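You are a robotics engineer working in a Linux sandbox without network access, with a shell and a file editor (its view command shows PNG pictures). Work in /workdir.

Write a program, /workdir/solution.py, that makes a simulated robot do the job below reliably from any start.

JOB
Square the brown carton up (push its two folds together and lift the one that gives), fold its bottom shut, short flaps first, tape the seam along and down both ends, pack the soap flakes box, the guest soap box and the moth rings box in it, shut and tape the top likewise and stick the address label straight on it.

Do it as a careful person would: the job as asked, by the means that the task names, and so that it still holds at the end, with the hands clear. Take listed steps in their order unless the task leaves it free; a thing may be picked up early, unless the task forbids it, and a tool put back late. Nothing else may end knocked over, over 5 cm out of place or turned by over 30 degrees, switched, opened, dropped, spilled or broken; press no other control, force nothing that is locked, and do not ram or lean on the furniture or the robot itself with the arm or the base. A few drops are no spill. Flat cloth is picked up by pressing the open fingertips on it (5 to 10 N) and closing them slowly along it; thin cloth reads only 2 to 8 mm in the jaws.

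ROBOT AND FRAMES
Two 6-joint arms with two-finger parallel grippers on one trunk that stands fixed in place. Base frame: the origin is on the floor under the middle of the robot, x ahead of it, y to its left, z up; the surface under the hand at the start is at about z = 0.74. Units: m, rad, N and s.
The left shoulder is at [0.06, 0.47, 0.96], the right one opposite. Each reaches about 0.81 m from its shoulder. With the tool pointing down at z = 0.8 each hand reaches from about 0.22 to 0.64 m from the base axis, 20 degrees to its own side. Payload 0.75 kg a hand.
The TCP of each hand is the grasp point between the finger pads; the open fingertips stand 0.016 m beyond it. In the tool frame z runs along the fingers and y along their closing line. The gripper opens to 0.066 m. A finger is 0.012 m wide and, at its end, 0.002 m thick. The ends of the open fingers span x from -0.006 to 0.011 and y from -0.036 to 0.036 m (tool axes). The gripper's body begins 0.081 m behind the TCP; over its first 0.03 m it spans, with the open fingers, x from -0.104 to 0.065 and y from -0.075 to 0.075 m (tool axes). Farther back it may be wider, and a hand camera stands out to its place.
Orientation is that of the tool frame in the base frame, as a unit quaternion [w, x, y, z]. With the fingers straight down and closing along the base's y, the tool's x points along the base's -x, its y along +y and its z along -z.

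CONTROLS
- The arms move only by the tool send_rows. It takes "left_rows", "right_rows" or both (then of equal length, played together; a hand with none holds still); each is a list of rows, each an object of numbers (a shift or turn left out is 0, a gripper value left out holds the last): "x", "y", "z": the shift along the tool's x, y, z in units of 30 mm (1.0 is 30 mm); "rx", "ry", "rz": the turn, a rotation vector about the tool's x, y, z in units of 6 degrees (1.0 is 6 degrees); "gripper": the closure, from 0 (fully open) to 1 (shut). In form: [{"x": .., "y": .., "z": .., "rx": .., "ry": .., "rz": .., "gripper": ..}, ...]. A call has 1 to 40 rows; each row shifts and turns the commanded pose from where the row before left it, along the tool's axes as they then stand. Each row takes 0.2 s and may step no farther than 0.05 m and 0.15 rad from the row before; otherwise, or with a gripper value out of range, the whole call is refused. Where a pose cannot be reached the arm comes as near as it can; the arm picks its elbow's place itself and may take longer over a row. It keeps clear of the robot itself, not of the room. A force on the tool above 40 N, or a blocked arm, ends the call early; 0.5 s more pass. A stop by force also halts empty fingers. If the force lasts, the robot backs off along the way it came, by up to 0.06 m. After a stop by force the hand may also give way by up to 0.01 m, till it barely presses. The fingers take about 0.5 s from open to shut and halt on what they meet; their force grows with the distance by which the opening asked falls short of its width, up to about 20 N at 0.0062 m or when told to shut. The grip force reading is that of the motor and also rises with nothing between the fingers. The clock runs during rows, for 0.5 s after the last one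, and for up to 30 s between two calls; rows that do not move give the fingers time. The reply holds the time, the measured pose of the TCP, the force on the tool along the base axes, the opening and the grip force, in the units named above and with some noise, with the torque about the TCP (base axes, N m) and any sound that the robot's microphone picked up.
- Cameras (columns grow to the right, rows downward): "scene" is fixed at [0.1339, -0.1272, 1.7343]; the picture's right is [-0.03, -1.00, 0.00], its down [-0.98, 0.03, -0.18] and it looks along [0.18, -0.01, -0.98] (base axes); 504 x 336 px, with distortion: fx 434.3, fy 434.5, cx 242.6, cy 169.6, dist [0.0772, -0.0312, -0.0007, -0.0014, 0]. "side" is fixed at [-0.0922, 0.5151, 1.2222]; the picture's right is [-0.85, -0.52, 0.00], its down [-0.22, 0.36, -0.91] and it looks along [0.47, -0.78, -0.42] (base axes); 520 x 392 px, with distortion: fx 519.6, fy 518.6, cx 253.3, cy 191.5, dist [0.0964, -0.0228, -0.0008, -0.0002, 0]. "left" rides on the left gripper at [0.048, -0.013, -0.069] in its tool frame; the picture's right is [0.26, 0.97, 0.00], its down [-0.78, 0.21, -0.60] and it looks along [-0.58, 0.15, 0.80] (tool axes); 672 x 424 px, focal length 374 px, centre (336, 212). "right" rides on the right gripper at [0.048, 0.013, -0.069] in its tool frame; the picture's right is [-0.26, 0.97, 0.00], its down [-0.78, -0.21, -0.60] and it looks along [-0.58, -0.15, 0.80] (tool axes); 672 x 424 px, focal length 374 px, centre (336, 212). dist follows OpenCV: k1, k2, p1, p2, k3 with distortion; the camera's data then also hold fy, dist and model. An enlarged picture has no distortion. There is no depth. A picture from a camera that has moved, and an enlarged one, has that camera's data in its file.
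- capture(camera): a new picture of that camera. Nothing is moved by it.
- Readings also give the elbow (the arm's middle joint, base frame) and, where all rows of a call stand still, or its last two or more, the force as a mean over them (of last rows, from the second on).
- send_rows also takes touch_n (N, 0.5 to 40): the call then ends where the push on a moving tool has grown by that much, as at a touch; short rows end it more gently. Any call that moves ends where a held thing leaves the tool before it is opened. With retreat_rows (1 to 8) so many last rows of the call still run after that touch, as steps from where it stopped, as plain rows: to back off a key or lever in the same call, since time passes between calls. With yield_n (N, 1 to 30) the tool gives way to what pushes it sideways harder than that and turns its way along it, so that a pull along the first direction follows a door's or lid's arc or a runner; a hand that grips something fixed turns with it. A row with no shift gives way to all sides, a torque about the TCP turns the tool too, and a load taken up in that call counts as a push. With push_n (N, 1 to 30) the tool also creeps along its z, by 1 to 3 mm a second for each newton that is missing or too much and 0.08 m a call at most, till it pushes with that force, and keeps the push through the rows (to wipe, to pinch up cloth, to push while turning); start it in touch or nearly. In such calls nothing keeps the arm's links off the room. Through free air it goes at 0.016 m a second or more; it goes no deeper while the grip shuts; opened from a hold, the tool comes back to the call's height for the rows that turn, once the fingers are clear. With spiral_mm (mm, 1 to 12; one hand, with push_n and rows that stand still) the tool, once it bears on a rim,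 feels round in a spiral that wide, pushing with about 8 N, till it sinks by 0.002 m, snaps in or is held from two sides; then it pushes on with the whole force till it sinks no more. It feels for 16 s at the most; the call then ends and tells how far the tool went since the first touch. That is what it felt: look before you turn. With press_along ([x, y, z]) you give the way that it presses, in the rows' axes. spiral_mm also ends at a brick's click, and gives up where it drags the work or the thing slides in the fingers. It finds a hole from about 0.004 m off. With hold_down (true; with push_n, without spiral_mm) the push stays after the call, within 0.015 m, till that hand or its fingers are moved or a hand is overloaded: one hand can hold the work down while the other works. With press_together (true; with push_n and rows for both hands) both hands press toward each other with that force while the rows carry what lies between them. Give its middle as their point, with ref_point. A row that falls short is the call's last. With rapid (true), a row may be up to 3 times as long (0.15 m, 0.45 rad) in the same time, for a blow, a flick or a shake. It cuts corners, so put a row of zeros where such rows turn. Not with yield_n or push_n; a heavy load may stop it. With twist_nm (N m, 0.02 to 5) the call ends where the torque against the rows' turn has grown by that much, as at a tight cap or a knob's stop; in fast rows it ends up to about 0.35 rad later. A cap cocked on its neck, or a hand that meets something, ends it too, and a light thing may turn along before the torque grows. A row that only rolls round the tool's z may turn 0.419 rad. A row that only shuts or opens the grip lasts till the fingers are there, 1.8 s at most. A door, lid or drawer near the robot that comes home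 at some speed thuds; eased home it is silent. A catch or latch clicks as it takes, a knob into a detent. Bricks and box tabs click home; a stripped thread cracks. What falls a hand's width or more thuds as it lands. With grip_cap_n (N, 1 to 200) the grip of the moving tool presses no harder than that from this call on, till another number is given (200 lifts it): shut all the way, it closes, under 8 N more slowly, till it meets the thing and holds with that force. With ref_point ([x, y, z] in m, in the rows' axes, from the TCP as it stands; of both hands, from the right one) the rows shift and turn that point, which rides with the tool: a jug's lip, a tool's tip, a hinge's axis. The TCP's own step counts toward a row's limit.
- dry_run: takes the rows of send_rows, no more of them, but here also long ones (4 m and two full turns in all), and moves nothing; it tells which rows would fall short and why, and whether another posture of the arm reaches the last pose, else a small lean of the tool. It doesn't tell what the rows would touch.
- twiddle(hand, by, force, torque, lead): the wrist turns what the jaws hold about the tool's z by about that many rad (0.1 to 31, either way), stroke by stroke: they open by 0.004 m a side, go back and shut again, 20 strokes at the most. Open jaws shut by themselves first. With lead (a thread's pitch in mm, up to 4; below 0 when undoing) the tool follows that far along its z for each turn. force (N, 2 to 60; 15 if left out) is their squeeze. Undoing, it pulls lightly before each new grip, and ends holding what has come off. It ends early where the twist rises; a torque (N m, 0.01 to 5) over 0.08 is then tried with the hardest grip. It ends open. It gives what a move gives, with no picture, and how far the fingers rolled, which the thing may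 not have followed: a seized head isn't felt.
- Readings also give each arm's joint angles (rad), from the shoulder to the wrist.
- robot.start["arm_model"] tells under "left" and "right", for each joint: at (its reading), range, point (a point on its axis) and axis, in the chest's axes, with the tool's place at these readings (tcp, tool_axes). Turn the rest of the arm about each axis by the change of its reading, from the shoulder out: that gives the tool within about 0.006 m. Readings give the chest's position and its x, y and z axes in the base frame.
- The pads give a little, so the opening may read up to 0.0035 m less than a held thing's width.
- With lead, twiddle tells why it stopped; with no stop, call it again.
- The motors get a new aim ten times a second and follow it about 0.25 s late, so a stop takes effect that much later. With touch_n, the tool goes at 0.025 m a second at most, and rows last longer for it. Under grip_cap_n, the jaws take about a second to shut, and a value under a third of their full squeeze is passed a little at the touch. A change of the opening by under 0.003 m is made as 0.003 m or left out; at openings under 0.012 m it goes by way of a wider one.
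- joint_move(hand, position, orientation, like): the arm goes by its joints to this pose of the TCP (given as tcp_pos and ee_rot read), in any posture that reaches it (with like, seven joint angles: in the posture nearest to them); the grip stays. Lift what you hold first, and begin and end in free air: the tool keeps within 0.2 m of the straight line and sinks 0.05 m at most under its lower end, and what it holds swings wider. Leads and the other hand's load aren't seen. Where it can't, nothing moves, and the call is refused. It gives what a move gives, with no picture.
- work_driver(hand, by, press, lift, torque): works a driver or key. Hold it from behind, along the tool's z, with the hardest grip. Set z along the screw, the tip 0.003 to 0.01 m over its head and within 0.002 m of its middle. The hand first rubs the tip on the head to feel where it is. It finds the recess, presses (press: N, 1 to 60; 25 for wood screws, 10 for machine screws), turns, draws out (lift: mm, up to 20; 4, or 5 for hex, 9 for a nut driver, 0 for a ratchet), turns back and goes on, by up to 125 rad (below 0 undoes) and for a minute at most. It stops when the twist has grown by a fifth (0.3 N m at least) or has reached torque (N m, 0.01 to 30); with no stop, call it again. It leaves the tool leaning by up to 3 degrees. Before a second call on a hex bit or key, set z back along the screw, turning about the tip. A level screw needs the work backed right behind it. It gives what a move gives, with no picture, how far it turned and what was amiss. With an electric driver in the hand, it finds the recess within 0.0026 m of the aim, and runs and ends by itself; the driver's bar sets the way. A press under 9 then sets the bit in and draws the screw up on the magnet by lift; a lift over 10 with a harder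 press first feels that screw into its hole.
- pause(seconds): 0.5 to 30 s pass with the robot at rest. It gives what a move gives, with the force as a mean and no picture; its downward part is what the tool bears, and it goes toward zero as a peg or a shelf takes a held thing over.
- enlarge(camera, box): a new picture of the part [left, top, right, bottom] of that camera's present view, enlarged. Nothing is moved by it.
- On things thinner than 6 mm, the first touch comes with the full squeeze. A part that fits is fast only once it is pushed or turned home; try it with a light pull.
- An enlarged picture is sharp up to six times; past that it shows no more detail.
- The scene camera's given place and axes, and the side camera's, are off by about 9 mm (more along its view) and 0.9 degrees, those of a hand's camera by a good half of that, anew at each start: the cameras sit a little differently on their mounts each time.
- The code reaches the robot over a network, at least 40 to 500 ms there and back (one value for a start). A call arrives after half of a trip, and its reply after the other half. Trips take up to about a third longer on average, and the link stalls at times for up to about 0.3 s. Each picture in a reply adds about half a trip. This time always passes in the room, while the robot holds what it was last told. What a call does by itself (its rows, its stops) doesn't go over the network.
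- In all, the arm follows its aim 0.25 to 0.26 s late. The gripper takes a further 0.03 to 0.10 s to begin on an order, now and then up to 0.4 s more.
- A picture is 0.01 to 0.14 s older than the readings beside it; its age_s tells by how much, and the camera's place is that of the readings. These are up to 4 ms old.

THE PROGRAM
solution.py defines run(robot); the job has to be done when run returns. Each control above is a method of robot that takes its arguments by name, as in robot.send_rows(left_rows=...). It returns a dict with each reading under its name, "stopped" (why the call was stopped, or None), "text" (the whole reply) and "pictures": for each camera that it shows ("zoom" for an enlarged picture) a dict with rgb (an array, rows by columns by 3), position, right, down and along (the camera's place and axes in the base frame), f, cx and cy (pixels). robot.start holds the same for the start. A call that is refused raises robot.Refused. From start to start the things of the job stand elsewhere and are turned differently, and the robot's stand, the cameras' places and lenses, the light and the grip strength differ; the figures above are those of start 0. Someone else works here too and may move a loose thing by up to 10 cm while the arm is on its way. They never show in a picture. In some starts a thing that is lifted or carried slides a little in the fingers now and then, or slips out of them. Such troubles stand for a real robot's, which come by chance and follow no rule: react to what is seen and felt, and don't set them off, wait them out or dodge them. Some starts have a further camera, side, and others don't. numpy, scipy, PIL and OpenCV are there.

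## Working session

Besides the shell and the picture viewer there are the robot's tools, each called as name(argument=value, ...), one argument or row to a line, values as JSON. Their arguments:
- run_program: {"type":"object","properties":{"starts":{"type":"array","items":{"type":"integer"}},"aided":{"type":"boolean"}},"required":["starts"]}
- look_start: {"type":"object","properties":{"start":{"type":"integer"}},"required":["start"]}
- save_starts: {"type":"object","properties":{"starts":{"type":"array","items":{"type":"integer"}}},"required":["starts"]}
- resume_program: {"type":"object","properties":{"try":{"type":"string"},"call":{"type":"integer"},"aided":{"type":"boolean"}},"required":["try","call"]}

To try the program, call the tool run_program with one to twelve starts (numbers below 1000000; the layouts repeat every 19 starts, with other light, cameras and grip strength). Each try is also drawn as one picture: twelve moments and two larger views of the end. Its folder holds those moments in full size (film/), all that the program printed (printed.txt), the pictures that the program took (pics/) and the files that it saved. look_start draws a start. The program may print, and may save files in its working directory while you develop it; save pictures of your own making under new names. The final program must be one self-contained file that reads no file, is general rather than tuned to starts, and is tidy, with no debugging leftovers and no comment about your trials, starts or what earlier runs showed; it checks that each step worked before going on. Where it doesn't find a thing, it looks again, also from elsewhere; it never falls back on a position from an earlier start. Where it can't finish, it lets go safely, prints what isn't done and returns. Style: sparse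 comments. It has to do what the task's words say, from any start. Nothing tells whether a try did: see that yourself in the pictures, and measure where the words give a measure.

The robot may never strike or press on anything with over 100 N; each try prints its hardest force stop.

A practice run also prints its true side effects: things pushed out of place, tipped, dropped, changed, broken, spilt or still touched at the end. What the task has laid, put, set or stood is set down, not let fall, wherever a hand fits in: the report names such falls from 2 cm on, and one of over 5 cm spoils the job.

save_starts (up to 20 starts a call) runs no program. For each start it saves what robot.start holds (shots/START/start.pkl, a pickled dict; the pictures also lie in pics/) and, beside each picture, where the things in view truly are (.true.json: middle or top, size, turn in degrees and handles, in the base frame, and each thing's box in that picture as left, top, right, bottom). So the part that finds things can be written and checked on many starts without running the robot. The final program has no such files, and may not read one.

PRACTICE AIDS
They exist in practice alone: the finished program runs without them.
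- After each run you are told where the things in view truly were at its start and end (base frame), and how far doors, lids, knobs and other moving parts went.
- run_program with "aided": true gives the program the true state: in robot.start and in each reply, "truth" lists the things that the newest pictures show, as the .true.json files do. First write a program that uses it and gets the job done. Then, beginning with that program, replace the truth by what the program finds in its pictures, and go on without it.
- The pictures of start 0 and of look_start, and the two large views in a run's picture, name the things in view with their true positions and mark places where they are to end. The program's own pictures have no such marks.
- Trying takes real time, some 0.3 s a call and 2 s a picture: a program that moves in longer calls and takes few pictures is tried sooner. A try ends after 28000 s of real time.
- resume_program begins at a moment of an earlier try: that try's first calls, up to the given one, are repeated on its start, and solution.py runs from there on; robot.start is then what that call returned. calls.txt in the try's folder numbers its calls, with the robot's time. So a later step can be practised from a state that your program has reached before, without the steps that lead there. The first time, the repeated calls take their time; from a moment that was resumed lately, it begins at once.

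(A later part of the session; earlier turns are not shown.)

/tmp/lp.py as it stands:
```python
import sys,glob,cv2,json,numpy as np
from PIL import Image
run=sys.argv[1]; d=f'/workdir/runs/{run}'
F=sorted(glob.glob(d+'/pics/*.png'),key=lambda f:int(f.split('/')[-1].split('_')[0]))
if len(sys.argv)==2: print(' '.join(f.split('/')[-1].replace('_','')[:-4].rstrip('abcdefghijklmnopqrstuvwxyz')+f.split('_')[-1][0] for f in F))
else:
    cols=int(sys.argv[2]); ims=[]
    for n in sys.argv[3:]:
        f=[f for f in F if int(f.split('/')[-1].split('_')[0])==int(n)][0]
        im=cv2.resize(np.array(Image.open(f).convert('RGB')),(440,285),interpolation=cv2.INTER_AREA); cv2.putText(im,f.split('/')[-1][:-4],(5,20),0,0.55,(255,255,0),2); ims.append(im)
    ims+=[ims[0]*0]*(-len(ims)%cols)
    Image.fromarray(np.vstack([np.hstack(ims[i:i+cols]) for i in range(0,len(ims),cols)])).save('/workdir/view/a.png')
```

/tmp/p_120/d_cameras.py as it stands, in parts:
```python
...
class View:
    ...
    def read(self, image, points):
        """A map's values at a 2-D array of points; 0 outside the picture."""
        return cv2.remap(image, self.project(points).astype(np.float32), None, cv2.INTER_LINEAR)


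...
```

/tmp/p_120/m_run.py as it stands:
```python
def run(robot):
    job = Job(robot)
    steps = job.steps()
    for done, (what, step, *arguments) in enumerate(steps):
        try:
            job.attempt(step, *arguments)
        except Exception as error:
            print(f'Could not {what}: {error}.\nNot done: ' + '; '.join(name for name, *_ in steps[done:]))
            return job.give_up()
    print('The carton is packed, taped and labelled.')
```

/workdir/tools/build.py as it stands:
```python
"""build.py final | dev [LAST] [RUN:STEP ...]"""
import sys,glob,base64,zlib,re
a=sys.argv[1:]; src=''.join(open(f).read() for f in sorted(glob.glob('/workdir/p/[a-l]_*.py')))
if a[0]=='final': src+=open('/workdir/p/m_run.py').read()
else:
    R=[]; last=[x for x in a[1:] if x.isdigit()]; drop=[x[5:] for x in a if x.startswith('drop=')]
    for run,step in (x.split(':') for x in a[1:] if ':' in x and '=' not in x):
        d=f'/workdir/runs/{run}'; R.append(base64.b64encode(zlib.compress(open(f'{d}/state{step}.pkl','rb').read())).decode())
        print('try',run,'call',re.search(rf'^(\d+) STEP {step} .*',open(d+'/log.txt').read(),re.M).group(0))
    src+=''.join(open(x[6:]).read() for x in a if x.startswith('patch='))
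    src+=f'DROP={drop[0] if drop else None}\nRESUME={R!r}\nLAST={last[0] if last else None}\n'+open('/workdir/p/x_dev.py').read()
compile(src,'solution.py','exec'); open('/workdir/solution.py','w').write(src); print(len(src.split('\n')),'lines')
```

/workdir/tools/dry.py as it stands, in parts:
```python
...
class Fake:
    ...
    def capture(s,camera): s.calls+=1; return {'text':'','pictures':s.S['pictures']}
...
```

View /workdir/view/a.png

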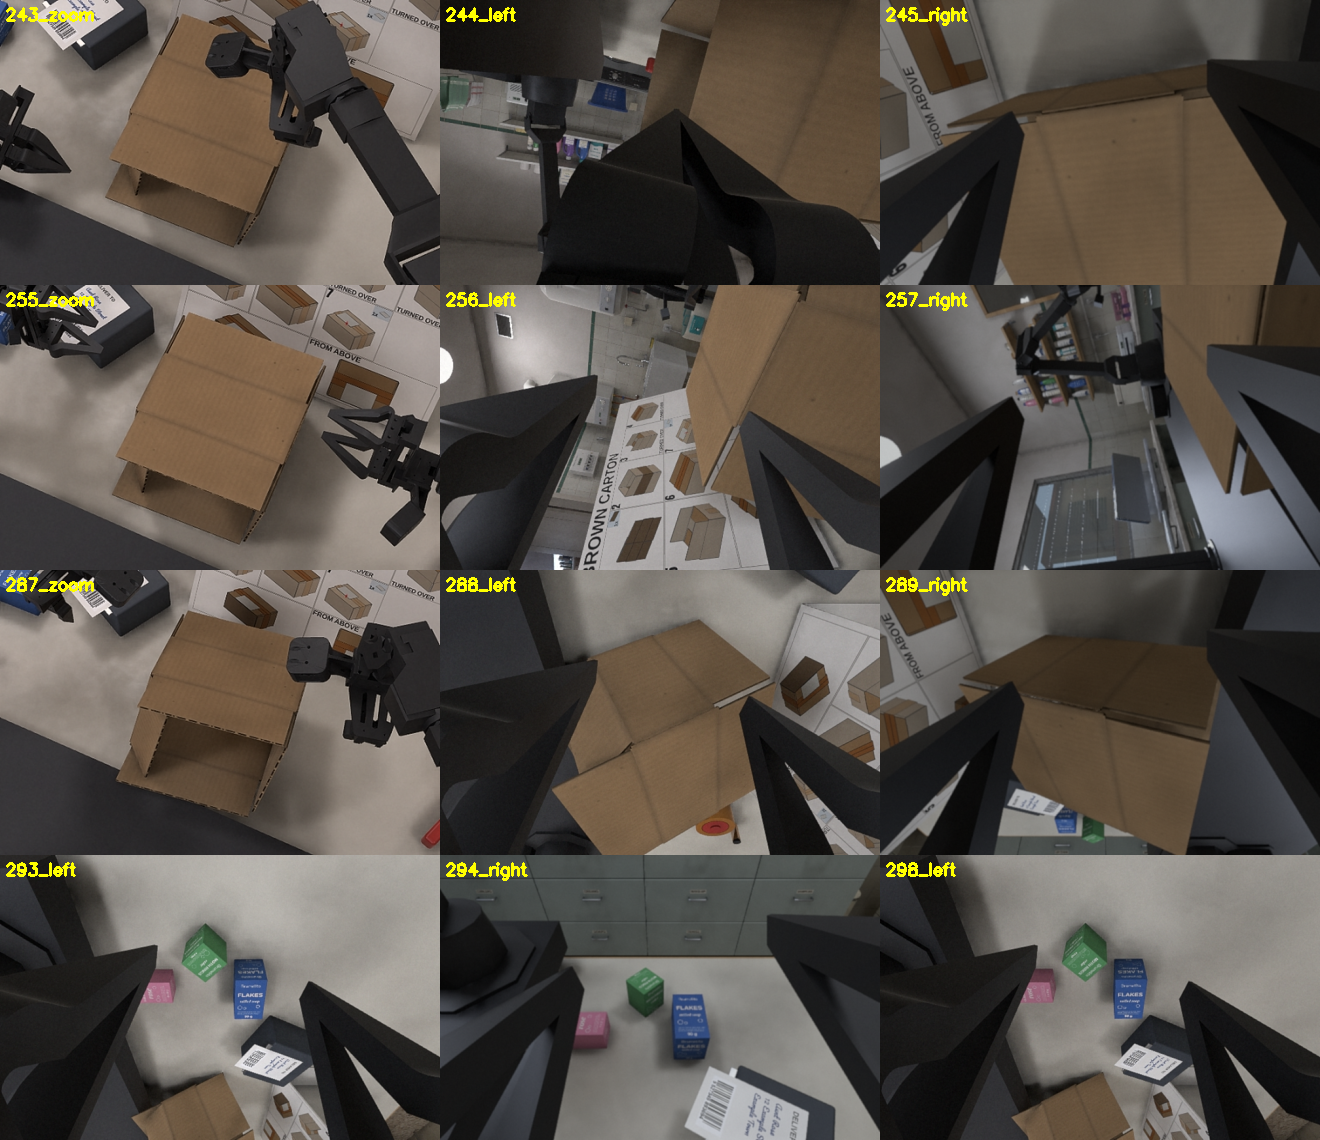

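View /workdir/runs/123_start155/film.png

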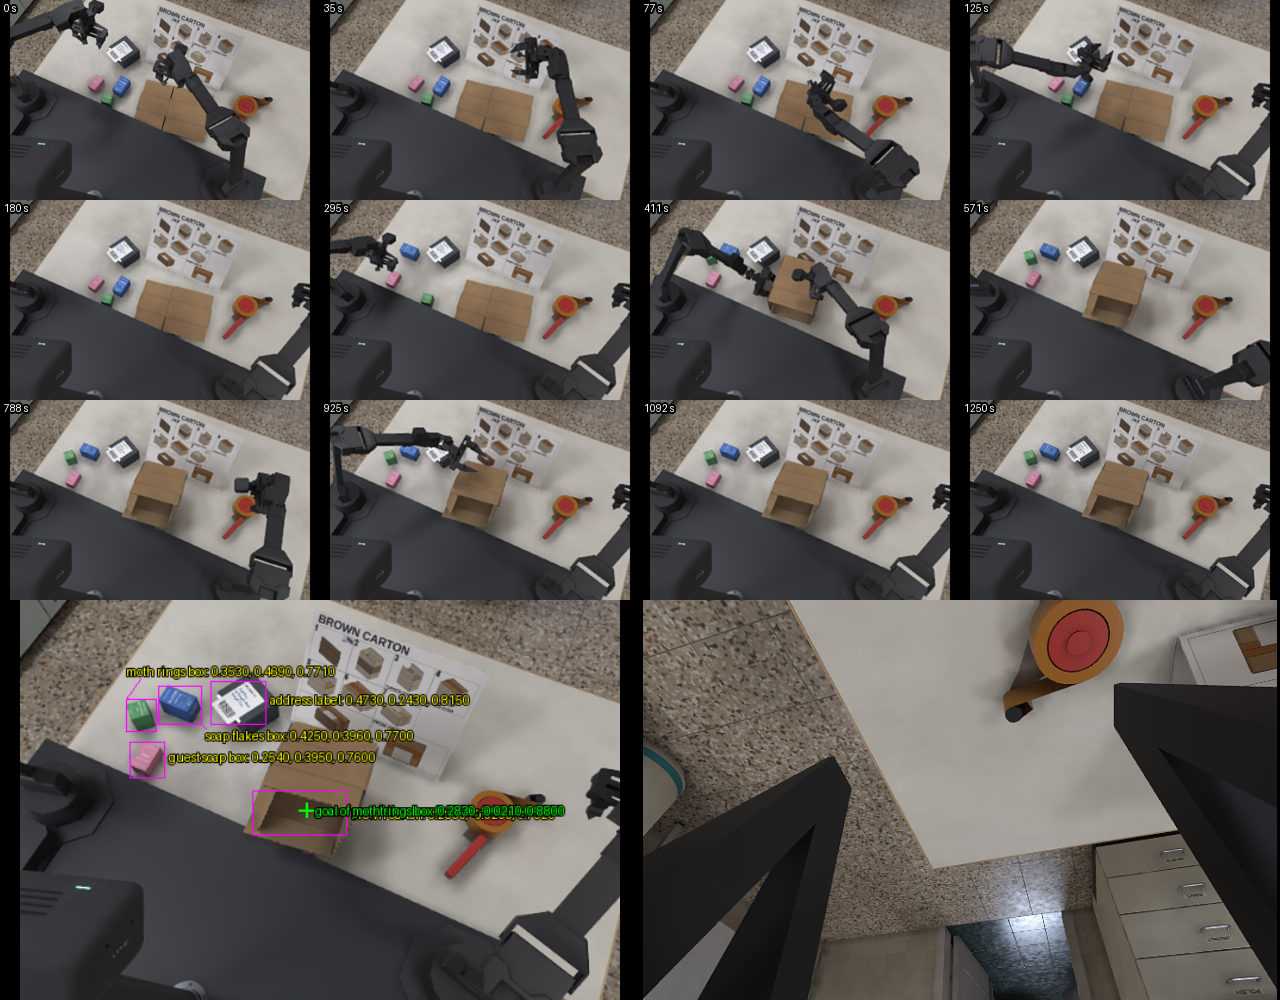

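```bash
cd /workdir; sed -n 214,238p runs/123_start155/calls.txt | tr '\n' ';'; grep -n "def carry" -B3 -A45 p/g_strokes.py; cat p/h_planning.py
```

```text
214 465.4 s joint_move;215 469.2 s send_rows;216 470.7 s pause;217 471.3 s enlarge;218 472.0 s capture;219 472.8 s capture;220 476.2 s send_rows;221 478.8 s send_rows;222 480.5 s send_rows;223 482.1 s send_rows;224 483.6 s send_rows;225 485.3 s send_rows;226 487.3 s send_rows;227 492.1 s send_rows;228 493.4 s joint_move;229 497.4 s send_rows;230 498.6 s joint_move;231 502.8 s send_rows;232 507.7 s send_rows;233 511.2 s send_rows;234 513.1 s joint_move;235 517.1 s send_rows;236 518.6 s send_rows;237 520.2 s send_rows;238 521.8 s pause;158-    return vec(place.x, place.y, place.z - lowest + up), place.axes @ rot(X, roll), middle
159-
160-
161:def carry_shares(turn):
162-    return [0, 0.5, *sweep(1, 2, 10 / max(turn, 10)), 2.5, 3]
163-
164-
165:def carry_sweep(start, via, end, turn):
166-    ways = (carried(start, via, end, turn, share, 0.02) for share in carry_shares(turn))
167-    return joined(placed(start.shape(), centre - axes @ middle, axes) for centre, axes, middle in ways)
168-
169-
170-@stroke(twist=(-18, 18, 0, -36, 36), tilt=(7, 0, 14), sign=(1, -1))
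171:def carry(hand, start, via, end, turn, twist, tilt, sign, squeeze=-0.002):
172-    """One of two hands that clamp the carton between its end walls."""
173-    def pose(share, gap, up=0.0):
174-        centre, axes, _ = carried(start, via, end, turn, share, up)
175-        centre = centre - CLAMP_DRIFT * (gap < 0 and share + up > 0)
176-        out, lean = SIDE[hand] * X, tilt * (1 - 2 * np.clip(share - 1, 0, 1) * (turn == 180))
177-        if start.lying:
178-            grip, tool = 0.022 * Z, frame(-out * cos(tilt - 7) + Y * sin(tilt - 7) * np.clip(share - 1, 0, 1), sign * Z)
179-        else:
180-            grip, tool = (-0.012 if turn else 0.012) * Z, frame_x(leaning(out, 90 - lean), rot(X, twist) @ Z * sign)
181-        return tip_at(centre + axes @ (grip + out * (0.108 + gap)), axes @ tool)
182-    return dict(start=[pose(0, 0.05, 0.12)], near=[pose(0, 0.045, 0.03), pose(0, 0.025)], clamp=[pose(0, squeeze)],
183-                lift=[pose(0, squeeze, 0.02)], go=[pose(share, squeeze, 0.02) for share in carry_shares(turn)],
184-                lower=[pose(3, squeeze)], free=[pose(3, 0.025)], away=[pose(3, 0.045, 0.03), pose(3, 0.05, 0.12)])
185-
186-
187-def straddling(c, side, along, lean, tilt, sign):
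188-    """One open finger folds a flap while the other comes down outside its wall and holds the carton back."""
189-    out = c.out(side)
190-    axes = frame(leaning(out, lean) * cos(tilt) + c.ex * sin(tilt), sign * (out * cos(lean) - Z * sin(lean)))
191-    return lambda angle, off=0.0: tip_at(c.on_flap(side, angle, OPEN * cos(lean) - 0.0055, off) + along, axes, y=-sign * 0.034)
192-
193-
194-@stroke(sign=(1, -1))
195-def hold_short(hand, c, sign):
196-    pose, rest = straddling(c, 'left', 0.032 * c.ey, 48, 0, sign), min(c.left, 60)
197-    return dict(start=[raised(pose(rest, 0.028), 0.06)], near=[pose(rest, 0.014)],
198-                half=[pose(angle) for angle in np.linspace(rest - 10, max(rest, 40), 11)],
199-                fold=[pose(angle) for angle in np.linspace(max(rest, 40), 97, 9)],
200-                away=[moved(pose(97), 0.02 * Z - 0.03 * c.ex), moved(pose(97), 0.11 * Z - 0.08 * c.ex)])
201-
202-
203-@stroke()
204-def span_shorts(hand, c):
205-    """Folds the right flap with one finger; then each finger holds one short flap down."""
206-    def pose(angle, off=0.0, inward=0.0, lean=12):
207-        point = c.on_flap('right', angle, 0.055, off) + 0.032 * c.ey - inward * c.ex
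208-        return tip_at(point, frame(leaning(c.ex, max(lean, 8 - angle)), -c.ex), y=-0.033)
209-    rest, over = min(c.right, 60), 0.0165 if c.legs else 0.022
210-    return dict(start=[raised(pose(rest, 0.02), 0.07)], near=[pose(rest, 0.014)],
211-                half=[pose(angle) for angle in np.linspace(rest - 10, max(rest, 40), 11)],
212-                fold=[pose(angle) for angle in np.linspace(max(rest, 40), 92, 9)],
213-                span=[pose(92, 0, over - 0.0035), pose(98, 0, over, 0)],
214-                away=[raised(pose(98, 0, over, 0), 0.02), pose(90, 0.1, -0.05, 30)])
215-
216-
# ---------------------------------------------------------------- choosing variants and places

Choice = collections.namedtuple('Choice', 'thing slack needs cost')


def rate(room, stroke, floor=-1.0):
    """Gives a stroke its roomiest variant and joint path, and tells its slack; anything below the floor is as bad."""
    hand, tool, best = stroke.hand, stroke.tool(), floor
    stroke.path = None
    for rank, variant in enumerate(stroke.make.variants):
        cap = stroke.enough * (1 - stroke.make.cost * rank)
        if best >= cap:
            break
        phases = stroke.phases(variant)
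        poses, cap = [pose for phase in phases.values() for pose in phase], min(cap, stroke.kept_apart(phases))
        for q in postures(hand, fill({hand: poses}, 0.04, 0.3)[hand]):
            q -= 2 * np.pi * np.round((q.max(0) + q.min(0)) / (4 * np.pi))
            if min(cap, spare_reach(q - room.arms.offset[hand])) > best:
                slack = min(cap, room.slack(hand, thinned(q), tool, stroke.touches())) - 0.0001 * (q[0, 4] < 0)
                if slack > best:
                    best, stroke.variant, stroke.path = slack, variant, q
    stroke.slack = best
    return best


def thinned(q, spacing=0.025):
    way = np.r_[0, np.cumsum(norm(np.diff(q, axis=0) * LEVER))]
    return q[np.r_[np.unique(way // spacing, return_index=True)[1], -1]]


def rate_all(room, needs, floor=-1.0, order=None):
    """The least slack among needs: strokes, solids that the carton sweeps, or plain numbers."""
    least, order = ENOUGH, order or list(range(len(needs)))
    for i in list(order):
        need = needs[i]
        least = min(least, rate(room, need, floor) if isinstance(need, Stroke) else
                    room.spare(need, ('carton',)) if isinstance(need, np.ndarray) else need)
        if least <= floor:
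            order.insert(0, order.pop(order.index(i)))
            break
    return least


def best_of(room, options, needs, found=None):
    """The best of (cost, option) pairs by the slack of what each needs, less its cost."""
    best, orders = found or Choice(None, -1.0, [], 0), {}
    for cost, option in sorted(options, key=lambda pair: pair[0]):
        if ENOUGH - 0.003 - cost <= best.slack - best.cost:
            break
        wanted, floor = needs(option), best.slack - best.cost + cost
        slack = rate_all(room, wanted, floor, orders.setdefault(len(wanted), list(range(len(wanted)))))
        if slack > floor + 1e-9:
            best = Choice(option, slack, wanted, cost)
    if best.thing is None:
        raise Trouble('no place within reach')
    return best


def best_place(room, wish, needs, turning=1):
    """Searches around a wished place, from coarse to fine."""
    def around(centre, xs, ys, turns):
        for dx, dy, turn in itertools.product(xs, ys, np.unique(turning * turns)):
            thing = centre.but(x=centre.x + dx, y=centre.y + dy, yaw=centre.yaw + turn)
            yield 0.04 * norm(thing.at() - wish.at()) + 0.0002 * abs(thing.yaw - wish.yaw), thing
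    best = best_of(room, around(wish, sweep(-0.048, 0.072, 0.024), sweep(-0.105, 0.105, 0.035), vec(0, -12, 12)), needs)
    for size in (1, 1, 0.5):
        best = best_of(room, around(best.thing, *(size * vec(0, -step, step) for step in (0.01, 0.016, 6))), needs, best)
    return best


def on_table(room, carton):
    return corners(carton.solids()[::3])[..., 0].min() - room.near_edge - 0.008


def needs_to_square(room, c):
    square = c.but(wall=90)
    return [on_table(room, c), joined([c.solids(), square.solids(), c.but(wall=45).solids()]),
            Stroke(brace, 'left', square), Stroke(lift_fold, 'right', c), Stroke(stop_fold, 'left', c)]


def needs_to_shut(room, c):
    return [on_table(room, c), c.solids(), *(Stroke(make, 'left', c) for make in (pinch_long, hold_short, hold_long)),
            *(Stroke(make, 'right', c) for make in (span_shorts, push_long))]


def needs_to_pack(room, c):
    boxes = [Box(name=name, size=size, x=0.35, y=0.3, yaw=-90) for name, (size, _) in BOXES.items()]
    return [c.flaps(-58, -58).solids(), *(Stroke(pack_box, 'left', box, c) for box in boxes), *needs_to_shut(room, c.flaps(-26, -23)),
            *(Stroke(make, hand, c) for make in (spread_long, spread_short) for hand in HANDS)]


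def needs_to_tape(room, c):
    held = HeldGun(z=0.016)
    return [on_table(room, c), c.solids(), Stroke(tape_right, 'right', c, held), Stroke(tape_left, 'right', c, held),
            Stroke(hold_edge, 'left', c), Stroke(hold_end, 'left', c)]


def clamping(start, via, end, turn):
    return [Stroke(carry, hand, start, via, end, turn) for hand in HANDS]


def needs_to_carry(start, via, end, turn):
    return [carry_sweep(start, via, end, turn), *clamping(start, via, end, turn)]


def needs_to_shift(room, make, hands, start, end):
    """For one of the ways to move the carton without turning it over."""
    if make is carry:
        return needs_to_carry(start, start, end, 0)
    spare = [room.spare(c.solids(), ('carton', 'platform')) for c in sliding(start, end)]
    return [min(spare[2:]) - min(spare[0] - 0.008, 0.006), *(Stroke(make, hand, start, end) for hand in hands)]


def towing(room, gun, home):
    """A stroke that takes the gun toward its home, as far as there is room."""
    def spare(thing):
        return room.spare(thing.bulk(), (gun.name,))

    def needs(option):
        hand, target = option
        least = min(spare(gun.towards(target, share)) for share in sweep(0.125, 1, 0.125))
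        strokes = [taking(target), Stroke(slide_gun, hand, gun, target)] if gun.pitch else [Stroke(tow_gun, hand, gun, target)]
        return [least - min(spare(gun) - 0.012, 0), corners(target.bulk())[..., 0].min() - room.near_edge + 0.04, *strokes]
    turn, options = wrap(home.yaw - gun.yaw), []
    for way, far, by in itertools.product(range(0, 360, 15), (0.04, 0.08, 0.14, 0.22, 0.3), (0, 0.5, 1)):
        target = gun.but(x=gun.x + far * cos(way), y=gun.y + far * sin(way), yaw=gun.yaw + by * np.clip(turn, -60, 60))
        left = norm(target.at() - home.at()) + 0.0012 * abs(wrap(home.yaw - target.yaw))
        options += [(0.03 * left, (hand, target)) for hand in HANDS]
    return best_of(room, options, needs).needs[-1]


def label_spot(c):
    return Label(x=c.at(0, LABEL_SIDE)[0], y=c.at(0, LABEL_SIDE)[1], z=c.z, height=c.height + 0.0035, yaw=c.yaw - 90)


def needs_to_label(room, c, label):
    return [on_table(room, c), c.solids(), Stroke(take_label, 'left', label, c), Stroke(press_label, 'right', c, label_spot(c))]


def plan_places(room, flat, label):
    """A choice of where the carton is to be for each step."""
    plan = {}
    inverted = flat.but(lying=False, wall=90, legs=0).flaps(0, 0)
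    upright = inverted.but(legs=90)

    def choose(name, carton, x, y, needs):
        plan[name] = best_place(room, carton.but(x=x, y=y, yaw=-90), needs)
        return plan[name].thing
    shut = choose('bottom', inverted.but(wall=84, left=44), 0.335, -0.02, lambda c: needs_to_shut(room, c))
    lying = choose('square', flat.but(lying=True, wall=2, legs=0).flaps(0, 0), 0.35, -0.03,
                   lambda c: needs_to_square(room, c) + clamping(c.but(wall=85), shut, shut, 90)).but(wall=85, left=45)
    choose('stand', lying, *lying.towards(shut, 0.5).at()[:2], lambda via: needs_to_carry(lying, via, shut, 90))
    pack = choose('top', upright, 0.335, -0.02, lambda c: needs_to_pack(room, c))
    taped = choose('bottom tape', inverted.flaps(90, 90), 0.33, -0.14, lambda c: needs_to_tape(room, c))
    choose('turn over', taped, 0.34, -0.1, lambda via: needs_to_carry(via, via, pack, 180))
    taped = choose('top tape', upright.flaps(90, 90), 0.33, -0.14, lambda c: needs_to_tape(room, c))
    choose('label', taped, taped.x, taped.y, lambda c: needs_to_label(room, c, label))
    return plan


def swept(needs):
    """What the needs pass through near the table."""
    solids = joined(need if isinstance(need, np.ndarray) else arm_shape(need.hand, thinned(need.path), need.tool()).reshape(-1, 5, 3)
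                    for need in needs if not isinstance(need, float))
    return solids[corners(solids)[..., 2].min(1) < TABLE + 0.11]


def free_spot(room, box, wish, ys, more):
    """A spot near a wished one where a box stands free, where the left hand can take it, and that meets more needs."""
    def needs(spot):
        x, y, _ = corners(spot.solids())[0].T
        return [min(x.min() - room.near_edge, room.left_edge - y.max()) - 0.005, room.spare(spot.solids(), (box.name,)) - 0.015,
                Stroke(park_box, 'left', spot, spot), *more(spot)]
    spots = itertools.product(sweep(room.near_edge + 0.04, 0.62, 0.025), sweep(*ys, 0.025), (-90, 0, -180, -45, -135, 90))
    return best_of(room, [(0.01 * math.dist((x, y), wish), box.but(x=x, y=y, yaw=yaw)) for x, y, yaw in spots], needs).thing


def parking_spot(room, box, carton, busy):
    """Out of the way of what is busy, and good to pack from."""
    return free_spot(room, box, (0.35, 0.3), (0.1, room.left_edge - 0.04), lambda spot: [
        gaps(spot.solids()[None], busy).min() - 0.015, Stroke(pack_box, 'left', spot, carton)])


def relay_spot(room, box):
    """Within reach of both hands."""
    return free_spot(room, box, (0.3, 0.02), (-0.05, 0.1), lambda spot: [Stroke(park_box, 'right', spot, spot)])
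```

```bash
cd /workdir; sed -n 1,130p p/g_strokes.py; grep -n "PLATFORM" p/*.py | head
```

```text
# ---------------------------------------------------------------- strokes: what one hand does in a step

ENOUGH = 0.015


class Stroke:
    """Named phases of poses, made anew from the things as they were last seen, in one of several variants."""

    def __init__(self, make, hand, *things, enough=ENOUGH):
        self.make, self.hand, self.things, self.enough = make, hand, things, enough
        self.variant, self.path, self.slack = make.variants[0], None, None

    def phases(self, variant=None):
        return self.make(self.hand, *self.things, **(variant or self.variant))

    def __getitem__(self, phase):
        return self.phases()[phase]

    def touches(self):
        return [self.things[0].name if name == 'box' else name for name in self.make.touches]

    def kept_apart(self, phases):
        """The room between the hand and the stroke's carton in the phases that must not touch it."""
        cartons = (thing.solids() for thing in self.things if isinstance(thing, Carton))
        hands = [placed(self.tool(), *pose) for name in self.make.apart for pose in phases[name]]
        return gaps(np.array(hands), joined(cartons)).min() - 0.008 if hands else ENOUGH

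    def tool(self):
        loads = [thing.load() for thing in self.things if isinstance(thing, HeldGun)]
        return joined([hand_shape(self.hand, self.make.width), *loads])


def stroke(width=OPEN, touches=('carton',), apart=(), cost=0.02, **choices):
    """Declares a stroke. Of its variants the first are best: each later one loses a share of the room that counts."""
    def declare(make):
        make.width, make.touches, make.apart, make.cost = width, touches, apart, cost
        make.variants = [dict(zip(choices, values)) for values in itertools.product(*choices.values())]
        make.variants.sort(key=lambda variant: sum(choices[key].index(value) for key, value in variant.items()))
        return make
    return declare


def leaning(out, lean):
    """The direction of fingers that point down while the hand leans out."""
    return -Z * cos(lean) - out * sin(lean)


def raised(pose, by):
    return moved(pose, by * Z)


@stroke(touches=(), side=(0, 25, -25, 70, 140), steep=(48, 60), flip=(1, -1))
def watch(hand, thing, side, steep, flip):
    """Aims the hand's camera at a thing from its own side."""
    line = rot(Z, -SIDE[hand] * side) @ vec(0, -SIDE[hand] * cos(steep), sin(steep))
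    return dict(start=[looking(hand, thing.middle() + 0.38 * line, thing.middle(), flip * Z)])


def sliding(start, end):
    """The carton's places on its way over the table, which bends toward the robot, where there is more room."""
    for share in sweep(0, 1, 0.125):
        ahead = share ** 2 if end.x > start.x else 1 - (1 - share) ** 2.5
        yield start.towards(end, share).but(x=start.towards(end, ahead).x)


def pressing(hand, c, x, z, lean, sign):
    return tip_at(c.at(x, 0, z + 0.0045 * sin(lean)), frame(leaning(SIDE[hand] * c.ex, lean), sign * c.ey))


@stroke(lean=(25, 0, 42), sign=(1, -1))
def drag(hand, carton, target, lean, sign):
    """The open fingertips press on the two folded long flaps and take the carton along."""
    way = [pressing(hand, c, 0, -0.001, lean, sign) for c in sliding(carton, target)]
    return dict(start=[raised(way[0], 0.1)], near=[raised(way[0], 0.055)], press=way[:1], go=way, away=[raised(way[-1], 0.1)])


@stroke(0, lean=(0, 20, 40), sign=(1, -1))
def tow(hand, carton, target, lean, sign):
    """The shut fingers press the lying carton flat at its middle and take it along."""
    def pose(c, wall=0):
        return pressing(hand, c, WIDTH * cos(wall) - WIDTH / 2, WIDTH * sin(wall) + 0.005, lean, sign)
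    walls = sweep(carton.wall, 0, 8)
    return dict(start=[raised(pose(carton, walls[0]), 0.06)], near=[raised(pose(carton, walls[0]), 0.012)],
                press=[pose(carton, wall) for wall in walls], go=[*map(pose, sliding(carton, target))],
                away=[pose(target, wall) for wall in walls[::-1]] + [raised(pose(target, walls[0]), 0.06)])


def slanted(out, lean):
    return frame_x(leaning(out, lean), out * cos(lean) - Z * sin(lean))


# Arms that press toward each other yield forward.
CLAMP_DRIFT = 0.005 * X


@stroke(lean=(12, 25, 3))
def slide(hand, carton, target, lean, ease=0.0):
    """One of two hands that take the flat carton between them by its folds, of which the right one is thicker."""
    def pose(c, gap, up=0.0):
        fold = c.at(0.075 + SIDE[hand] * (0.183 + gap), 0, up + ease + 0.0007 + 0.0012 * SIDE[hand] + 0.009 * sin(lean))
        return tip_at(fold, slanted(SIDE[hand] * c.ex, lean), x=-0.001)
    return dict(start=[pose(carton, 0.014, 0.06)], near=[pose(carton, 0.012, 0.014)], down=[pose(carton, 0.01)],
                clamp=[pose(carton, -0.005)], go=[moved(pose(c, -0.005), -0.7 * CLAMP_DRIFT) for c in sliding(carton, target)],
                free=[pose(target, 0.012)], away=[pose(target, 0.014, 0.06)])


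def wall_angles(c):
    """Where the walls stand now, and the angles at which to feel while they come apart."""
    first = c.wall if c.wall > 10 else 2
    return first, [angle for angle in (8, 20, 32) if angle > first], sweep(min(max(first, 32) + 4, 86), 90, 4.5)


@stroke()
def stop_fold(hand, c, depth=0.0):
    """Stands on the table, as a stop for the fold that stays down."""
    def pose(angle, gap=0.0):
        lean, below = np.interp(angle, [32, 85], [13, 52]), depth if angle <= 32 else min(depth, 0)
        return tip_at(c.at(-0.105 - gap, 0, 0.009 * sin(lean) - 0.001 - below), slanted(-c.ex, lean), x=-0.001)
    first, opening, rest = wall_angles(c)
    return dict(start=[raised(pose(first, 0.014 + 0.03 * sin(first)), 0.06)], near=[raised(pose(first, 0.013), 0.012)],
                down=[pose(first, 0.013)], squeeze=[pose(first)], open=[*map(pose, opening)], upright=[*map(pose, rest)],
                away=[raised(pose(90, 0.03), 0.02), raised(pose(60, 0.08), 0.1)])


@stroke(cost=0.8, lean=(30, 22))
def lift_fold(hand, c, lean):
    """Pushes the other fold toward it and lifts it over."""
    def pose(angle, gap=0.0):
        fold = vec(0.213 + 0.147 * cos(angle), 0.004 + 0.147 * sin(angle))
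        x, z = fold + gap * unit(fold)
p/b_kinematics.py:12:PLATFORM = block((-0.4, -0.7, 0.6), (0.175, 0.7, 0.832))
p/c_arms.py:167:        self.things = {'table': (block((-0.2, -2, 0.5), (2, 2, TABLE)), 0.02), 'platform': (PLATFORM, 0.025),
p/c_arms.py:272:        platform = gaps(arm_shape(hand, read, tool[:BODY_PARTS + FINGER_PARTS])[:, 2:], PLATFORM).min()
```

```bash
cd /workdir; cat > solution.py <<'E'
def run(robot):
    s = robot.start
    print(s['text'][:1500])
    for t in s.get('truth') or []:
        if 'carton' in t['name']: print({k: v for k, v in t.items() if k in ('name','centre','yaw','tilt','now')})
    robot.capture(camera='scene'); robot.capture(camera='left'); robot.capture(camera='right')
E
sed -n 205,300p runs/123_start153/calls.txt | awk '{printf "%s:%s:%s ", $1, $2, substr($4,1,4)}'; python /tmp/lp.py 123_start153
```

```text
205:315.4:send 206:317.3:send 207:318.9:send 208:319.9:send 209:321.5:send 210:323.3:send 211:324.4:paus 212:324.4:capt 213:325.8:send 214:328.2:send 215:329.3:paus 216:329.4:enla 217:329.6:capt 218:331.4:send 219:332.4:paus 220:332.5:enla 221:332.7:capt 222:334.6:send 223:336.8:send 224:338.8:send 225:339.6:join 226:340.4:join 227:344.2:send 228:347.9:send 229:348.9:paus 230:349.1:enla 231:350.2:paus 232:350.3:enla 233:350.5:capt 234:351.7:paus 235:351.8:enla 236:352.0:capt 237:353.2:paus 238:353.3:enla 239:353.4:capt 240:354.6:paus 241:354.7:enla 242:355.9:paus 243:356.0:enla 244:356.1:capt 245:357.4:send 246:361.8:send 247:367.0:send 248:368.2:join 249:369.2:send 250:370.3:paus 251:370.4:enla 252:370.5:capt 253:370.7:capt 254:375.3:send 255:376.8:join 256:377.7:join 257:381.3:send 258:382.1:join 259:383.3:send 260:384.2:join 261:389.4:send 262:390.5:paus 263:390.6:enla 264:391.8:paus 265:392.1:enla 266:392.3:capt 267:393.4:paus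 268:393.5:enla 269:393.7:capt 270:394.9:paus 271:395.0:enla 272:395.2:capt 273:396.3:paus 274:396.4:enla 275:397.6:paus 276:397.7:enla 277:397.8:capt 278:402.3:send 279:407.8:send 280:409.0:join 281:410.0:send 282:411.1:paus 283:411.2:enla 284:411.4:capt 285:411.5:capt 286:416.1:send 287:417.6:join 288:418.4:join 289:422.0:send 290:422.9:join 291:424.1:send 292:425.1:join 293:430.5:send 294:431.6:paus 295:431.7:enla 296:432.9:paus 297:433.0:enla 298:433.1:capt 299:434.3:paus 300:434.4:enla 000s 000l 000r 000s 006z 007z 008z 009z 010z 012z 013z 014z 017r 021r 024r 028r 032r 037r 041r 045r 048r 052r 057r 062l 066l 070l 074l 077l 081l 084l 088l 092l 096l 101l 105l 106r 110z 111l 114z 115l 117z 118l 123z 125z 126l 128z 129r 131z 133z 136z 140z 145z 146l 147r 151z 152l 155z 156l 170z 172z 173l 175z 176r 178z 180z 182z 186z 192z 193l 194r 198z 199l 200r 203z 204l 205r 218z 219l 224z 225l 226r 229z 230l 231r 244l 248z 249l 253z 254l 263z 266z 267l 269z 270r 272z 273l 275z 277z 278l 286z 287l 288r 299z 301z 302l 304z 305r 307z 308l 310z 312z 313l 320z 321l 322r 332z 335z 336l 338z 339r 341z 342l 344z 346z 347l 353z 354l 355r
```

resume_program(
  try="123_start155",
  call=227,
)

```text
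start 155: the program ran to its end; ended at 495 s after 3 calls; force stops 1, the hardest at 40 N; side effects: parcel right is still touched; parcel left is still touched; parcel label feed is still touched; parcel does not stay where it was left; picture: runs/124_start155/film.png
truly, at the start (base frame, m): brown carton middle [0.313, -0.057, 0.742], turned -81.0 degrees; soap flakes box middle [0.317, 0.153, 0.77], turned -96.0 degrees; brown carton inside top [0.272, -0.063, 0.818], turned -81.0 degrees; guest soap box middle [0.281, 0.281, 0.76], turned 80.0 degrees; moth rings box middle [0.222, 0.181, 0.771], turned -79.0 degrees; address label middle [0.473, 0.24, 0.815], turned -116.0 degrees; brown carton left wall middle [0.309, -0.027, 0.748], turned to 2.0 degrees (shut 90.0, open 0.0); brown carton left top flap middle [0.39, -0.014, 0.748], turned to 0.0 degrees (shut 90.0, open 0.0); brown carton front top flap middle [0.399, -0.044, 0.742], turned to 0.0 degrees (shut 90.0, open 0.0); brown carton back wall middle [0.336, -0.205, 0.751], turned to 178.0 degrees (shut 90.0, open 0.0); brown carton left bottom flap middle [0.227, -0.04, 0.748], turned to 0.0 degrees (shut 90.0, open 0.0); brown carton back top flap middle [0.422, -0.192, 0.751], turned to 0.0 degrees (shut 90.0, open 0.0); brown carton front bottom flap middle [0.228, -0.07, 0.742], turned to 0.0 degrees (shut 90.0, open 0.0); brown carton back bottom flap middle [0.251, -0.218, 0.751], turned to 0.0 degrees (shut 90.0, open 0.0); carton leaflet middle [0.617, -0.089, 0.873], turned -90.0 degrees; label feeder middle [0.496, 0.229, 0.777], turned -116.0 degrees
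truly, at the end (base frame, m): brown carton middle [0.28, -0.028, 0.854], turned -88.0 degrees; soap flakes box middle [0.425, 0.396, 0.77], turned 1.0 degrees; brown carton inside top [0.315, -0.031, 0.934], turned -88.0 degrees; guest soap box middle [0.254, 0.395, 0.76], turned 90.0 degrees; moth rings box middle [0.353, 0.469, 0.771], turned -135.0 degrees; address label middle [0.473, 0.24, 0.815], turned -116.0 degrees; brown carton right wall middle [0.344, -0.137, 0.895], turned to 88.3 degrees (shut 90.0, open 0.0); brown carton left wall middle [0.338, 0.076, 0.906], turned to 88.3 degrees (shut 90.0, open 0.0); brown carton left top flap middle [0.388, 0.081, 0.841], turned to 0.0 degrees (shut 90.0, open 0.0); brown carton right bottom flap middle [0.294, -0.142, 0.961], turned to 0.1 degrees (shut 90.0, open 0.0); brown carton right top flap middle [0.394, -0.132, 0.83], turned to 0.1 degrees (shut 90.0, open 0.0); brown carton left bottom flap middle [0.293, 0.049, 0.964], turned to 37.5 degrees (shut 90.0, open 0.0); brown carton back wall middle [0.402, -0.033, 0.947], turned to 91.7 degrees (shut 90.0, open 0.0); brown carton back top flap middle [0.454, -0.028, 0.879], turned to 0.0 degrees (shut 90.0, open 0.0); brown carton back bottom flap middle [0.35, -0.038, 1.016], turned to -1.2 degrees (shut 90.0, open 0.0); brown carton front top flap middle [0.333, -0.023, 0.786], turned to 1.0 degrees (shut 90.0, open 0.0)
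truly, parts that move: brown carton left wall turns from 90 (shut) to 0 (open) degrees: 2 at the start, 2 to 92.7 on the way, 88.3 at the end; brown carton left top flap turns from 90 (shut) to 0 (open) degrees: 0 at the start, 0 to 0 on the way, 0 at the end; brown carton front top flap turns from 90 (shut) to 0 (open) degrees: 0 at the start, 0 to 1 on the way, 1 at the end; brown carton back wall turns from 90 (shut) to 0 (open) degrees: 178 at the start, 87.3 to 178 on the way, 91.7 at the end; brown carton left bottom flap turns from 90 (shut) to 0 (open) degrees: 0 at the start, 0 to 75.6 on the way, 37.5 at the end; brown carton back top flap turns from 90 (shut) to 0 (open) degrees: 0 at the start, 0 to 0 on the way, 0 at the end; brown carton front bottom flap turns from 90 (shut) to 0 (open) degrees: 0 at the start, -2.8 to 0.3 on the way, -0.8 at the end; brown carton back bottom flap turns from 90 (shut) to 0 (open) degrees: 0 at the start, -1.5 to 0 on the way, -1.2 at the end
clock: 492.1
left_tcp_pos: [0.3666, 0.0962, 0.91]
left_ee_rot: [-0.331, -0.355, 0.62, -0.616]
left_wrist_force: [-2.7, 2.8, 1.7]
left_moment: [0.37, 0.18, 0.41]
left_width: 0.066
left_grasp_force: 0.5
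left_joint angles: [0.524, 0.567, 0.0, 2.101, 2.061, 1.311, -0.143]
left_elbow: [0.2429, 0.3642, 1.1812]
right_tcp_pos: [0.3612, -0.154, 0.9123]
right_ee_rot: [-0.593, 0.601, -0.389, -0.367]
right_wrist_force: [2.6, 0.0, -2.0]
right_moment: [-0.07, 0.04, -0.05]
right_width: 0.066
right_grasp_force: 0.0
right_joint angles: [0.374, 0.511, 0.0, 2.218, -1.216, -1.391, -0.059]
right_elbow: [0.245, -0.397, 1.1918]
left joints allow a turn about the tool's z of: [2.793, -3.142]
right joints allow a turn about the tool's z of: [2.967, -2.967]
chest position: [0.0, 0.0001, 0.96]
chest axes: [[1.0, 0.0, 0.0001], [0.0, 1.0, 0.0], [-0.0001, 0.0, 1.0]]
stops so far: 1, the hardest at 40 N
stopped in row 19 (left hand): the force on the tool passed its limit at 40 N (the readings are from after the stop); the commanded pose is now the measured one
```

```bash
cd /workdir; python tools/build.py dev 4; grep -h -A3 "carry.clamp" runs/1[01]*_start*/log.txt 2>/dev/null | grep -c . ; python - <<'E'
import glob,re,os
rows=[]
for f in sorted(glob.glob('/workdir/runs/*/log.txt'),key=os.path.getmtime)[-150:]:
    L=open(f).read().split('\n'); cur=[]
    for l in L:
        m=re.match(r'\d+\s+carry\.(\w+) send_ L\[(.*?)\].*R\[(.*?)\]',l)
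        if m:
            a=eval(m[2]);b=eval(m[3]); 
            if m[1] in('clamp','lift','go','lower'): cur.append(f"{m[1][:2]}{a[1]}/{-b[1]}")
            if m[1]=='free': rows.append((f.split('/')[-2],cur)); cur=[]
        if 'STOP' in l and cur: cur.append('STOP')
    if cur: rows.append((f.split('/')[-2],cur))
print(len(rows))
for r in rows[-60:]: print(r[0],' '.join(r[1]))
print([r for r in rows if 'STOP' in r[1]])
E
```

```text
2813 lines
423
379
101_start85 cl16/12 cl20/15 cl24/19 cl27/23 li15/18 go12/21 lo21/22
101_start85 cl22/25 li11/11 go18/11 lo20/15
101_start92 cl10/10 cl15/14 cl18/17 cl21/19 cl23/22 li11/14 go14/21 lo22/21
101_start92 cl19/18 cl22/25 li12/12 go20/12 lo19/16
101_start94 cl10/10 cl17/16 cl21/20 cl22/21 cl26/24 li15/15 go20/16 lo21/19
101_start94 cl20/18 cl24/22 cl28/23 li13/14 go20/12 lo20/15
101_start97 cl12/12 cl17/14 cl19/19 cl23/21 cl26/24 li14/15 go14/18 lo22/21
101_start97 cl19/17 cl25/22 li10/12 go16/12 lo20/21
101_start97 cl18/20 cl24/24 li12/12 go18/10 lo19/14
101_start96 cl16/15 cl18/17 cl21/21 cl23/22 cl25/24 li15/16 go25/20 lo24/20
101_start96 cl22/22 cl28/26 li14/17 go26/18 lo28/23
101_start95 cl16/11 cl19/15 cl20/18 cl27/22 li12/17 go15/22 lo23/24
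101_start95 cl24/20 cl30/29 li14/16 go24/15 lo26/22
101_start93 cl14/13 cl19/18 cl23/23 cl26/26 li15/14 go12/19 lo19/18
101_start93 cl20/20 cl25/26 li11/13 go19/13 lo20/16
101_start98 cl15/14 cl21/18 cl24/22 cl25/22 li14/14 go11/17 lo20/20
101_start98 cl22/22 cl26/27 li12/12 go19/13 lo18/12
116_start135 cl13/14 cl17/17 cl20/20 cl22/23 cl26/24 li14/16 go17/20 lo24/23
116_start135 cl19/22 cl27/30 li14/14 go18/9 lo20/15
116_start135 cl17/12 cl22/16 cl24/18 cl23/20 cl27/23 li10/16 go29/24 go23/21 lo25/25
116_start135 cl17/22 cl22/27 li11/11 go20/11 lo24/17
116_start136 cl15/13 cl17/17 cl21/19 cl24/24 li16/15 go11/16 lo20/21
116_start136 cl17/21 cl22/24 cl27/29 li15/16 go20/12 lo23/19
116_start136 cl12/9 cl19/14 cl19/17 cl23/21 cl26/24 li7/12 go15/17 go21/20 lo25/29
116_start134 cl15/13 cl16/17 cl19/20 cl22/20 cl23/24 li16/17 go25/18 lo24/22
116_start134 cl24/22 li11/14 go25/16 lo26/17
116_start134 cl27/22 li11/16 go17/13 go10/17 lo17/17
116_start134 cl25/25 li13/13 go17/13 lo20/20
116_start134 cl25/24 li12/13 go19/12 lo22/16
116_start131 cl14/16 cl19/18 cl22/21 cl28/27 li14/15 go12/18 lo19/18
116_start131 cl20/20 cl23/24 li12/13 go19/12 lo18/14
116_start131 cl16/10 cl19/15 cl20/16 cl22/21 cl26/22 li11/18 go22/16 go14/22 lo25/24
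116_start131 cl23/19 cl25/23 li11/12 go19/11 lo17/12
116_start137 cl14/12 cl18/17 cl22/21 cl23/23 cl28/28 li17/18 go16/19 lo23/23
116_start137 cl22/20 cl26/24 li14/15 go20/14 lo19/13
116_start137 cl20/15 cl24/18 cl26/20 li8/15 go22/18 go17/25 lo29/32
116_start137 cl25/23 li11/12 go16/7 lo19/12
116_start143 cl13/13 cl17/18 cl20/20 cl23/22 cl26/26 li16/15 go16/19 lo23/23
116_start143 cl22/20 cl27/26 li14/15 go20/14 lo22/18
116_start143 cl26/21 li7/12 go18/14 go10/17 lo19/19
116_start143 cl18/15 cl22/20 cl26/25 li12/11 go18/11 lo24/18
116_start138 cl11/10 cl14/15 cl18/18 cl19/20 cl22/22 li13/13 go18/23 lo22/22
116_start138 cl22/20 cl25/25 li13/15 go20/11 lo20/15
116_start138 cl22/16 cl25/19 cl27/24 li8/14 go22/18 go12/18 lo21/19
116_start138 cl16/18 cl27/28 li10/11 go17/9 lo18/16
116_start139 cl12/12 cl15/16 cl19/19 cl22/23 cl26/27 li17/17 go13/14 lo20/21
116_start139 cl14/14 cl22/20 cl25/26 li17/17 go18/16 lo21/21
116_start139 cl18/16 cl21/22 cl25/26 li14/14 go20/11 lo20/16
116_start139 cl19/15 cl24/18 cl25/19 cl27/22 li9/14 go22/20 go18/26 lo28/30
116_start133 cl16/14 cl20/18 cl24/23 li9/13 go10/17 lo22/21
116_start133 cl20/23 cl28/31 li17/16 go20/10 lo22/17
116_start133 cl23/16 cl27/20 li3/11 go16/10 go12/16 lo19/20
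116_start133 cl21/24 cl28/29 li13/14 go18/15 lo22/21
116_start133 cl16/17 cl20/19 cl23/26 li13/13 go19/12 lo21/16
116_start132 cl12/10 cl16/16 cl19/20 cl24/23 li13/14 go18/12 lo16/13
116_start132 cl16/14 cl22/18 cl24/20 cl29/24 li14/17 go21/18 lo23/22
116_start132 cl18/18 cl22/22 cl26/24 li13/15 go22/15 lo22/17
116_start132 cl19/16 cl23/19 cl28/23 li10/18 go24/21 go14/23 lo25/25
116_start132 cl20/20 cl24/20 cl28/26 li14/14 go18/15 lo23/26
116_start132 cl14/12 cl19/17 cl21/21 cl26/24 li12/11 go21/13 lo27/20
[('078_start3', ['cl4/1', 'STOP', 'cl33/31', 'li15/15', 'go20/13', 'lo26/20']), ('083_start17', ['cl14/10', 'cl16/13', 'cl20/18', 'cl26/23', 'li11/13', 'go16/18', 'STOP', 'STOP'])]
```

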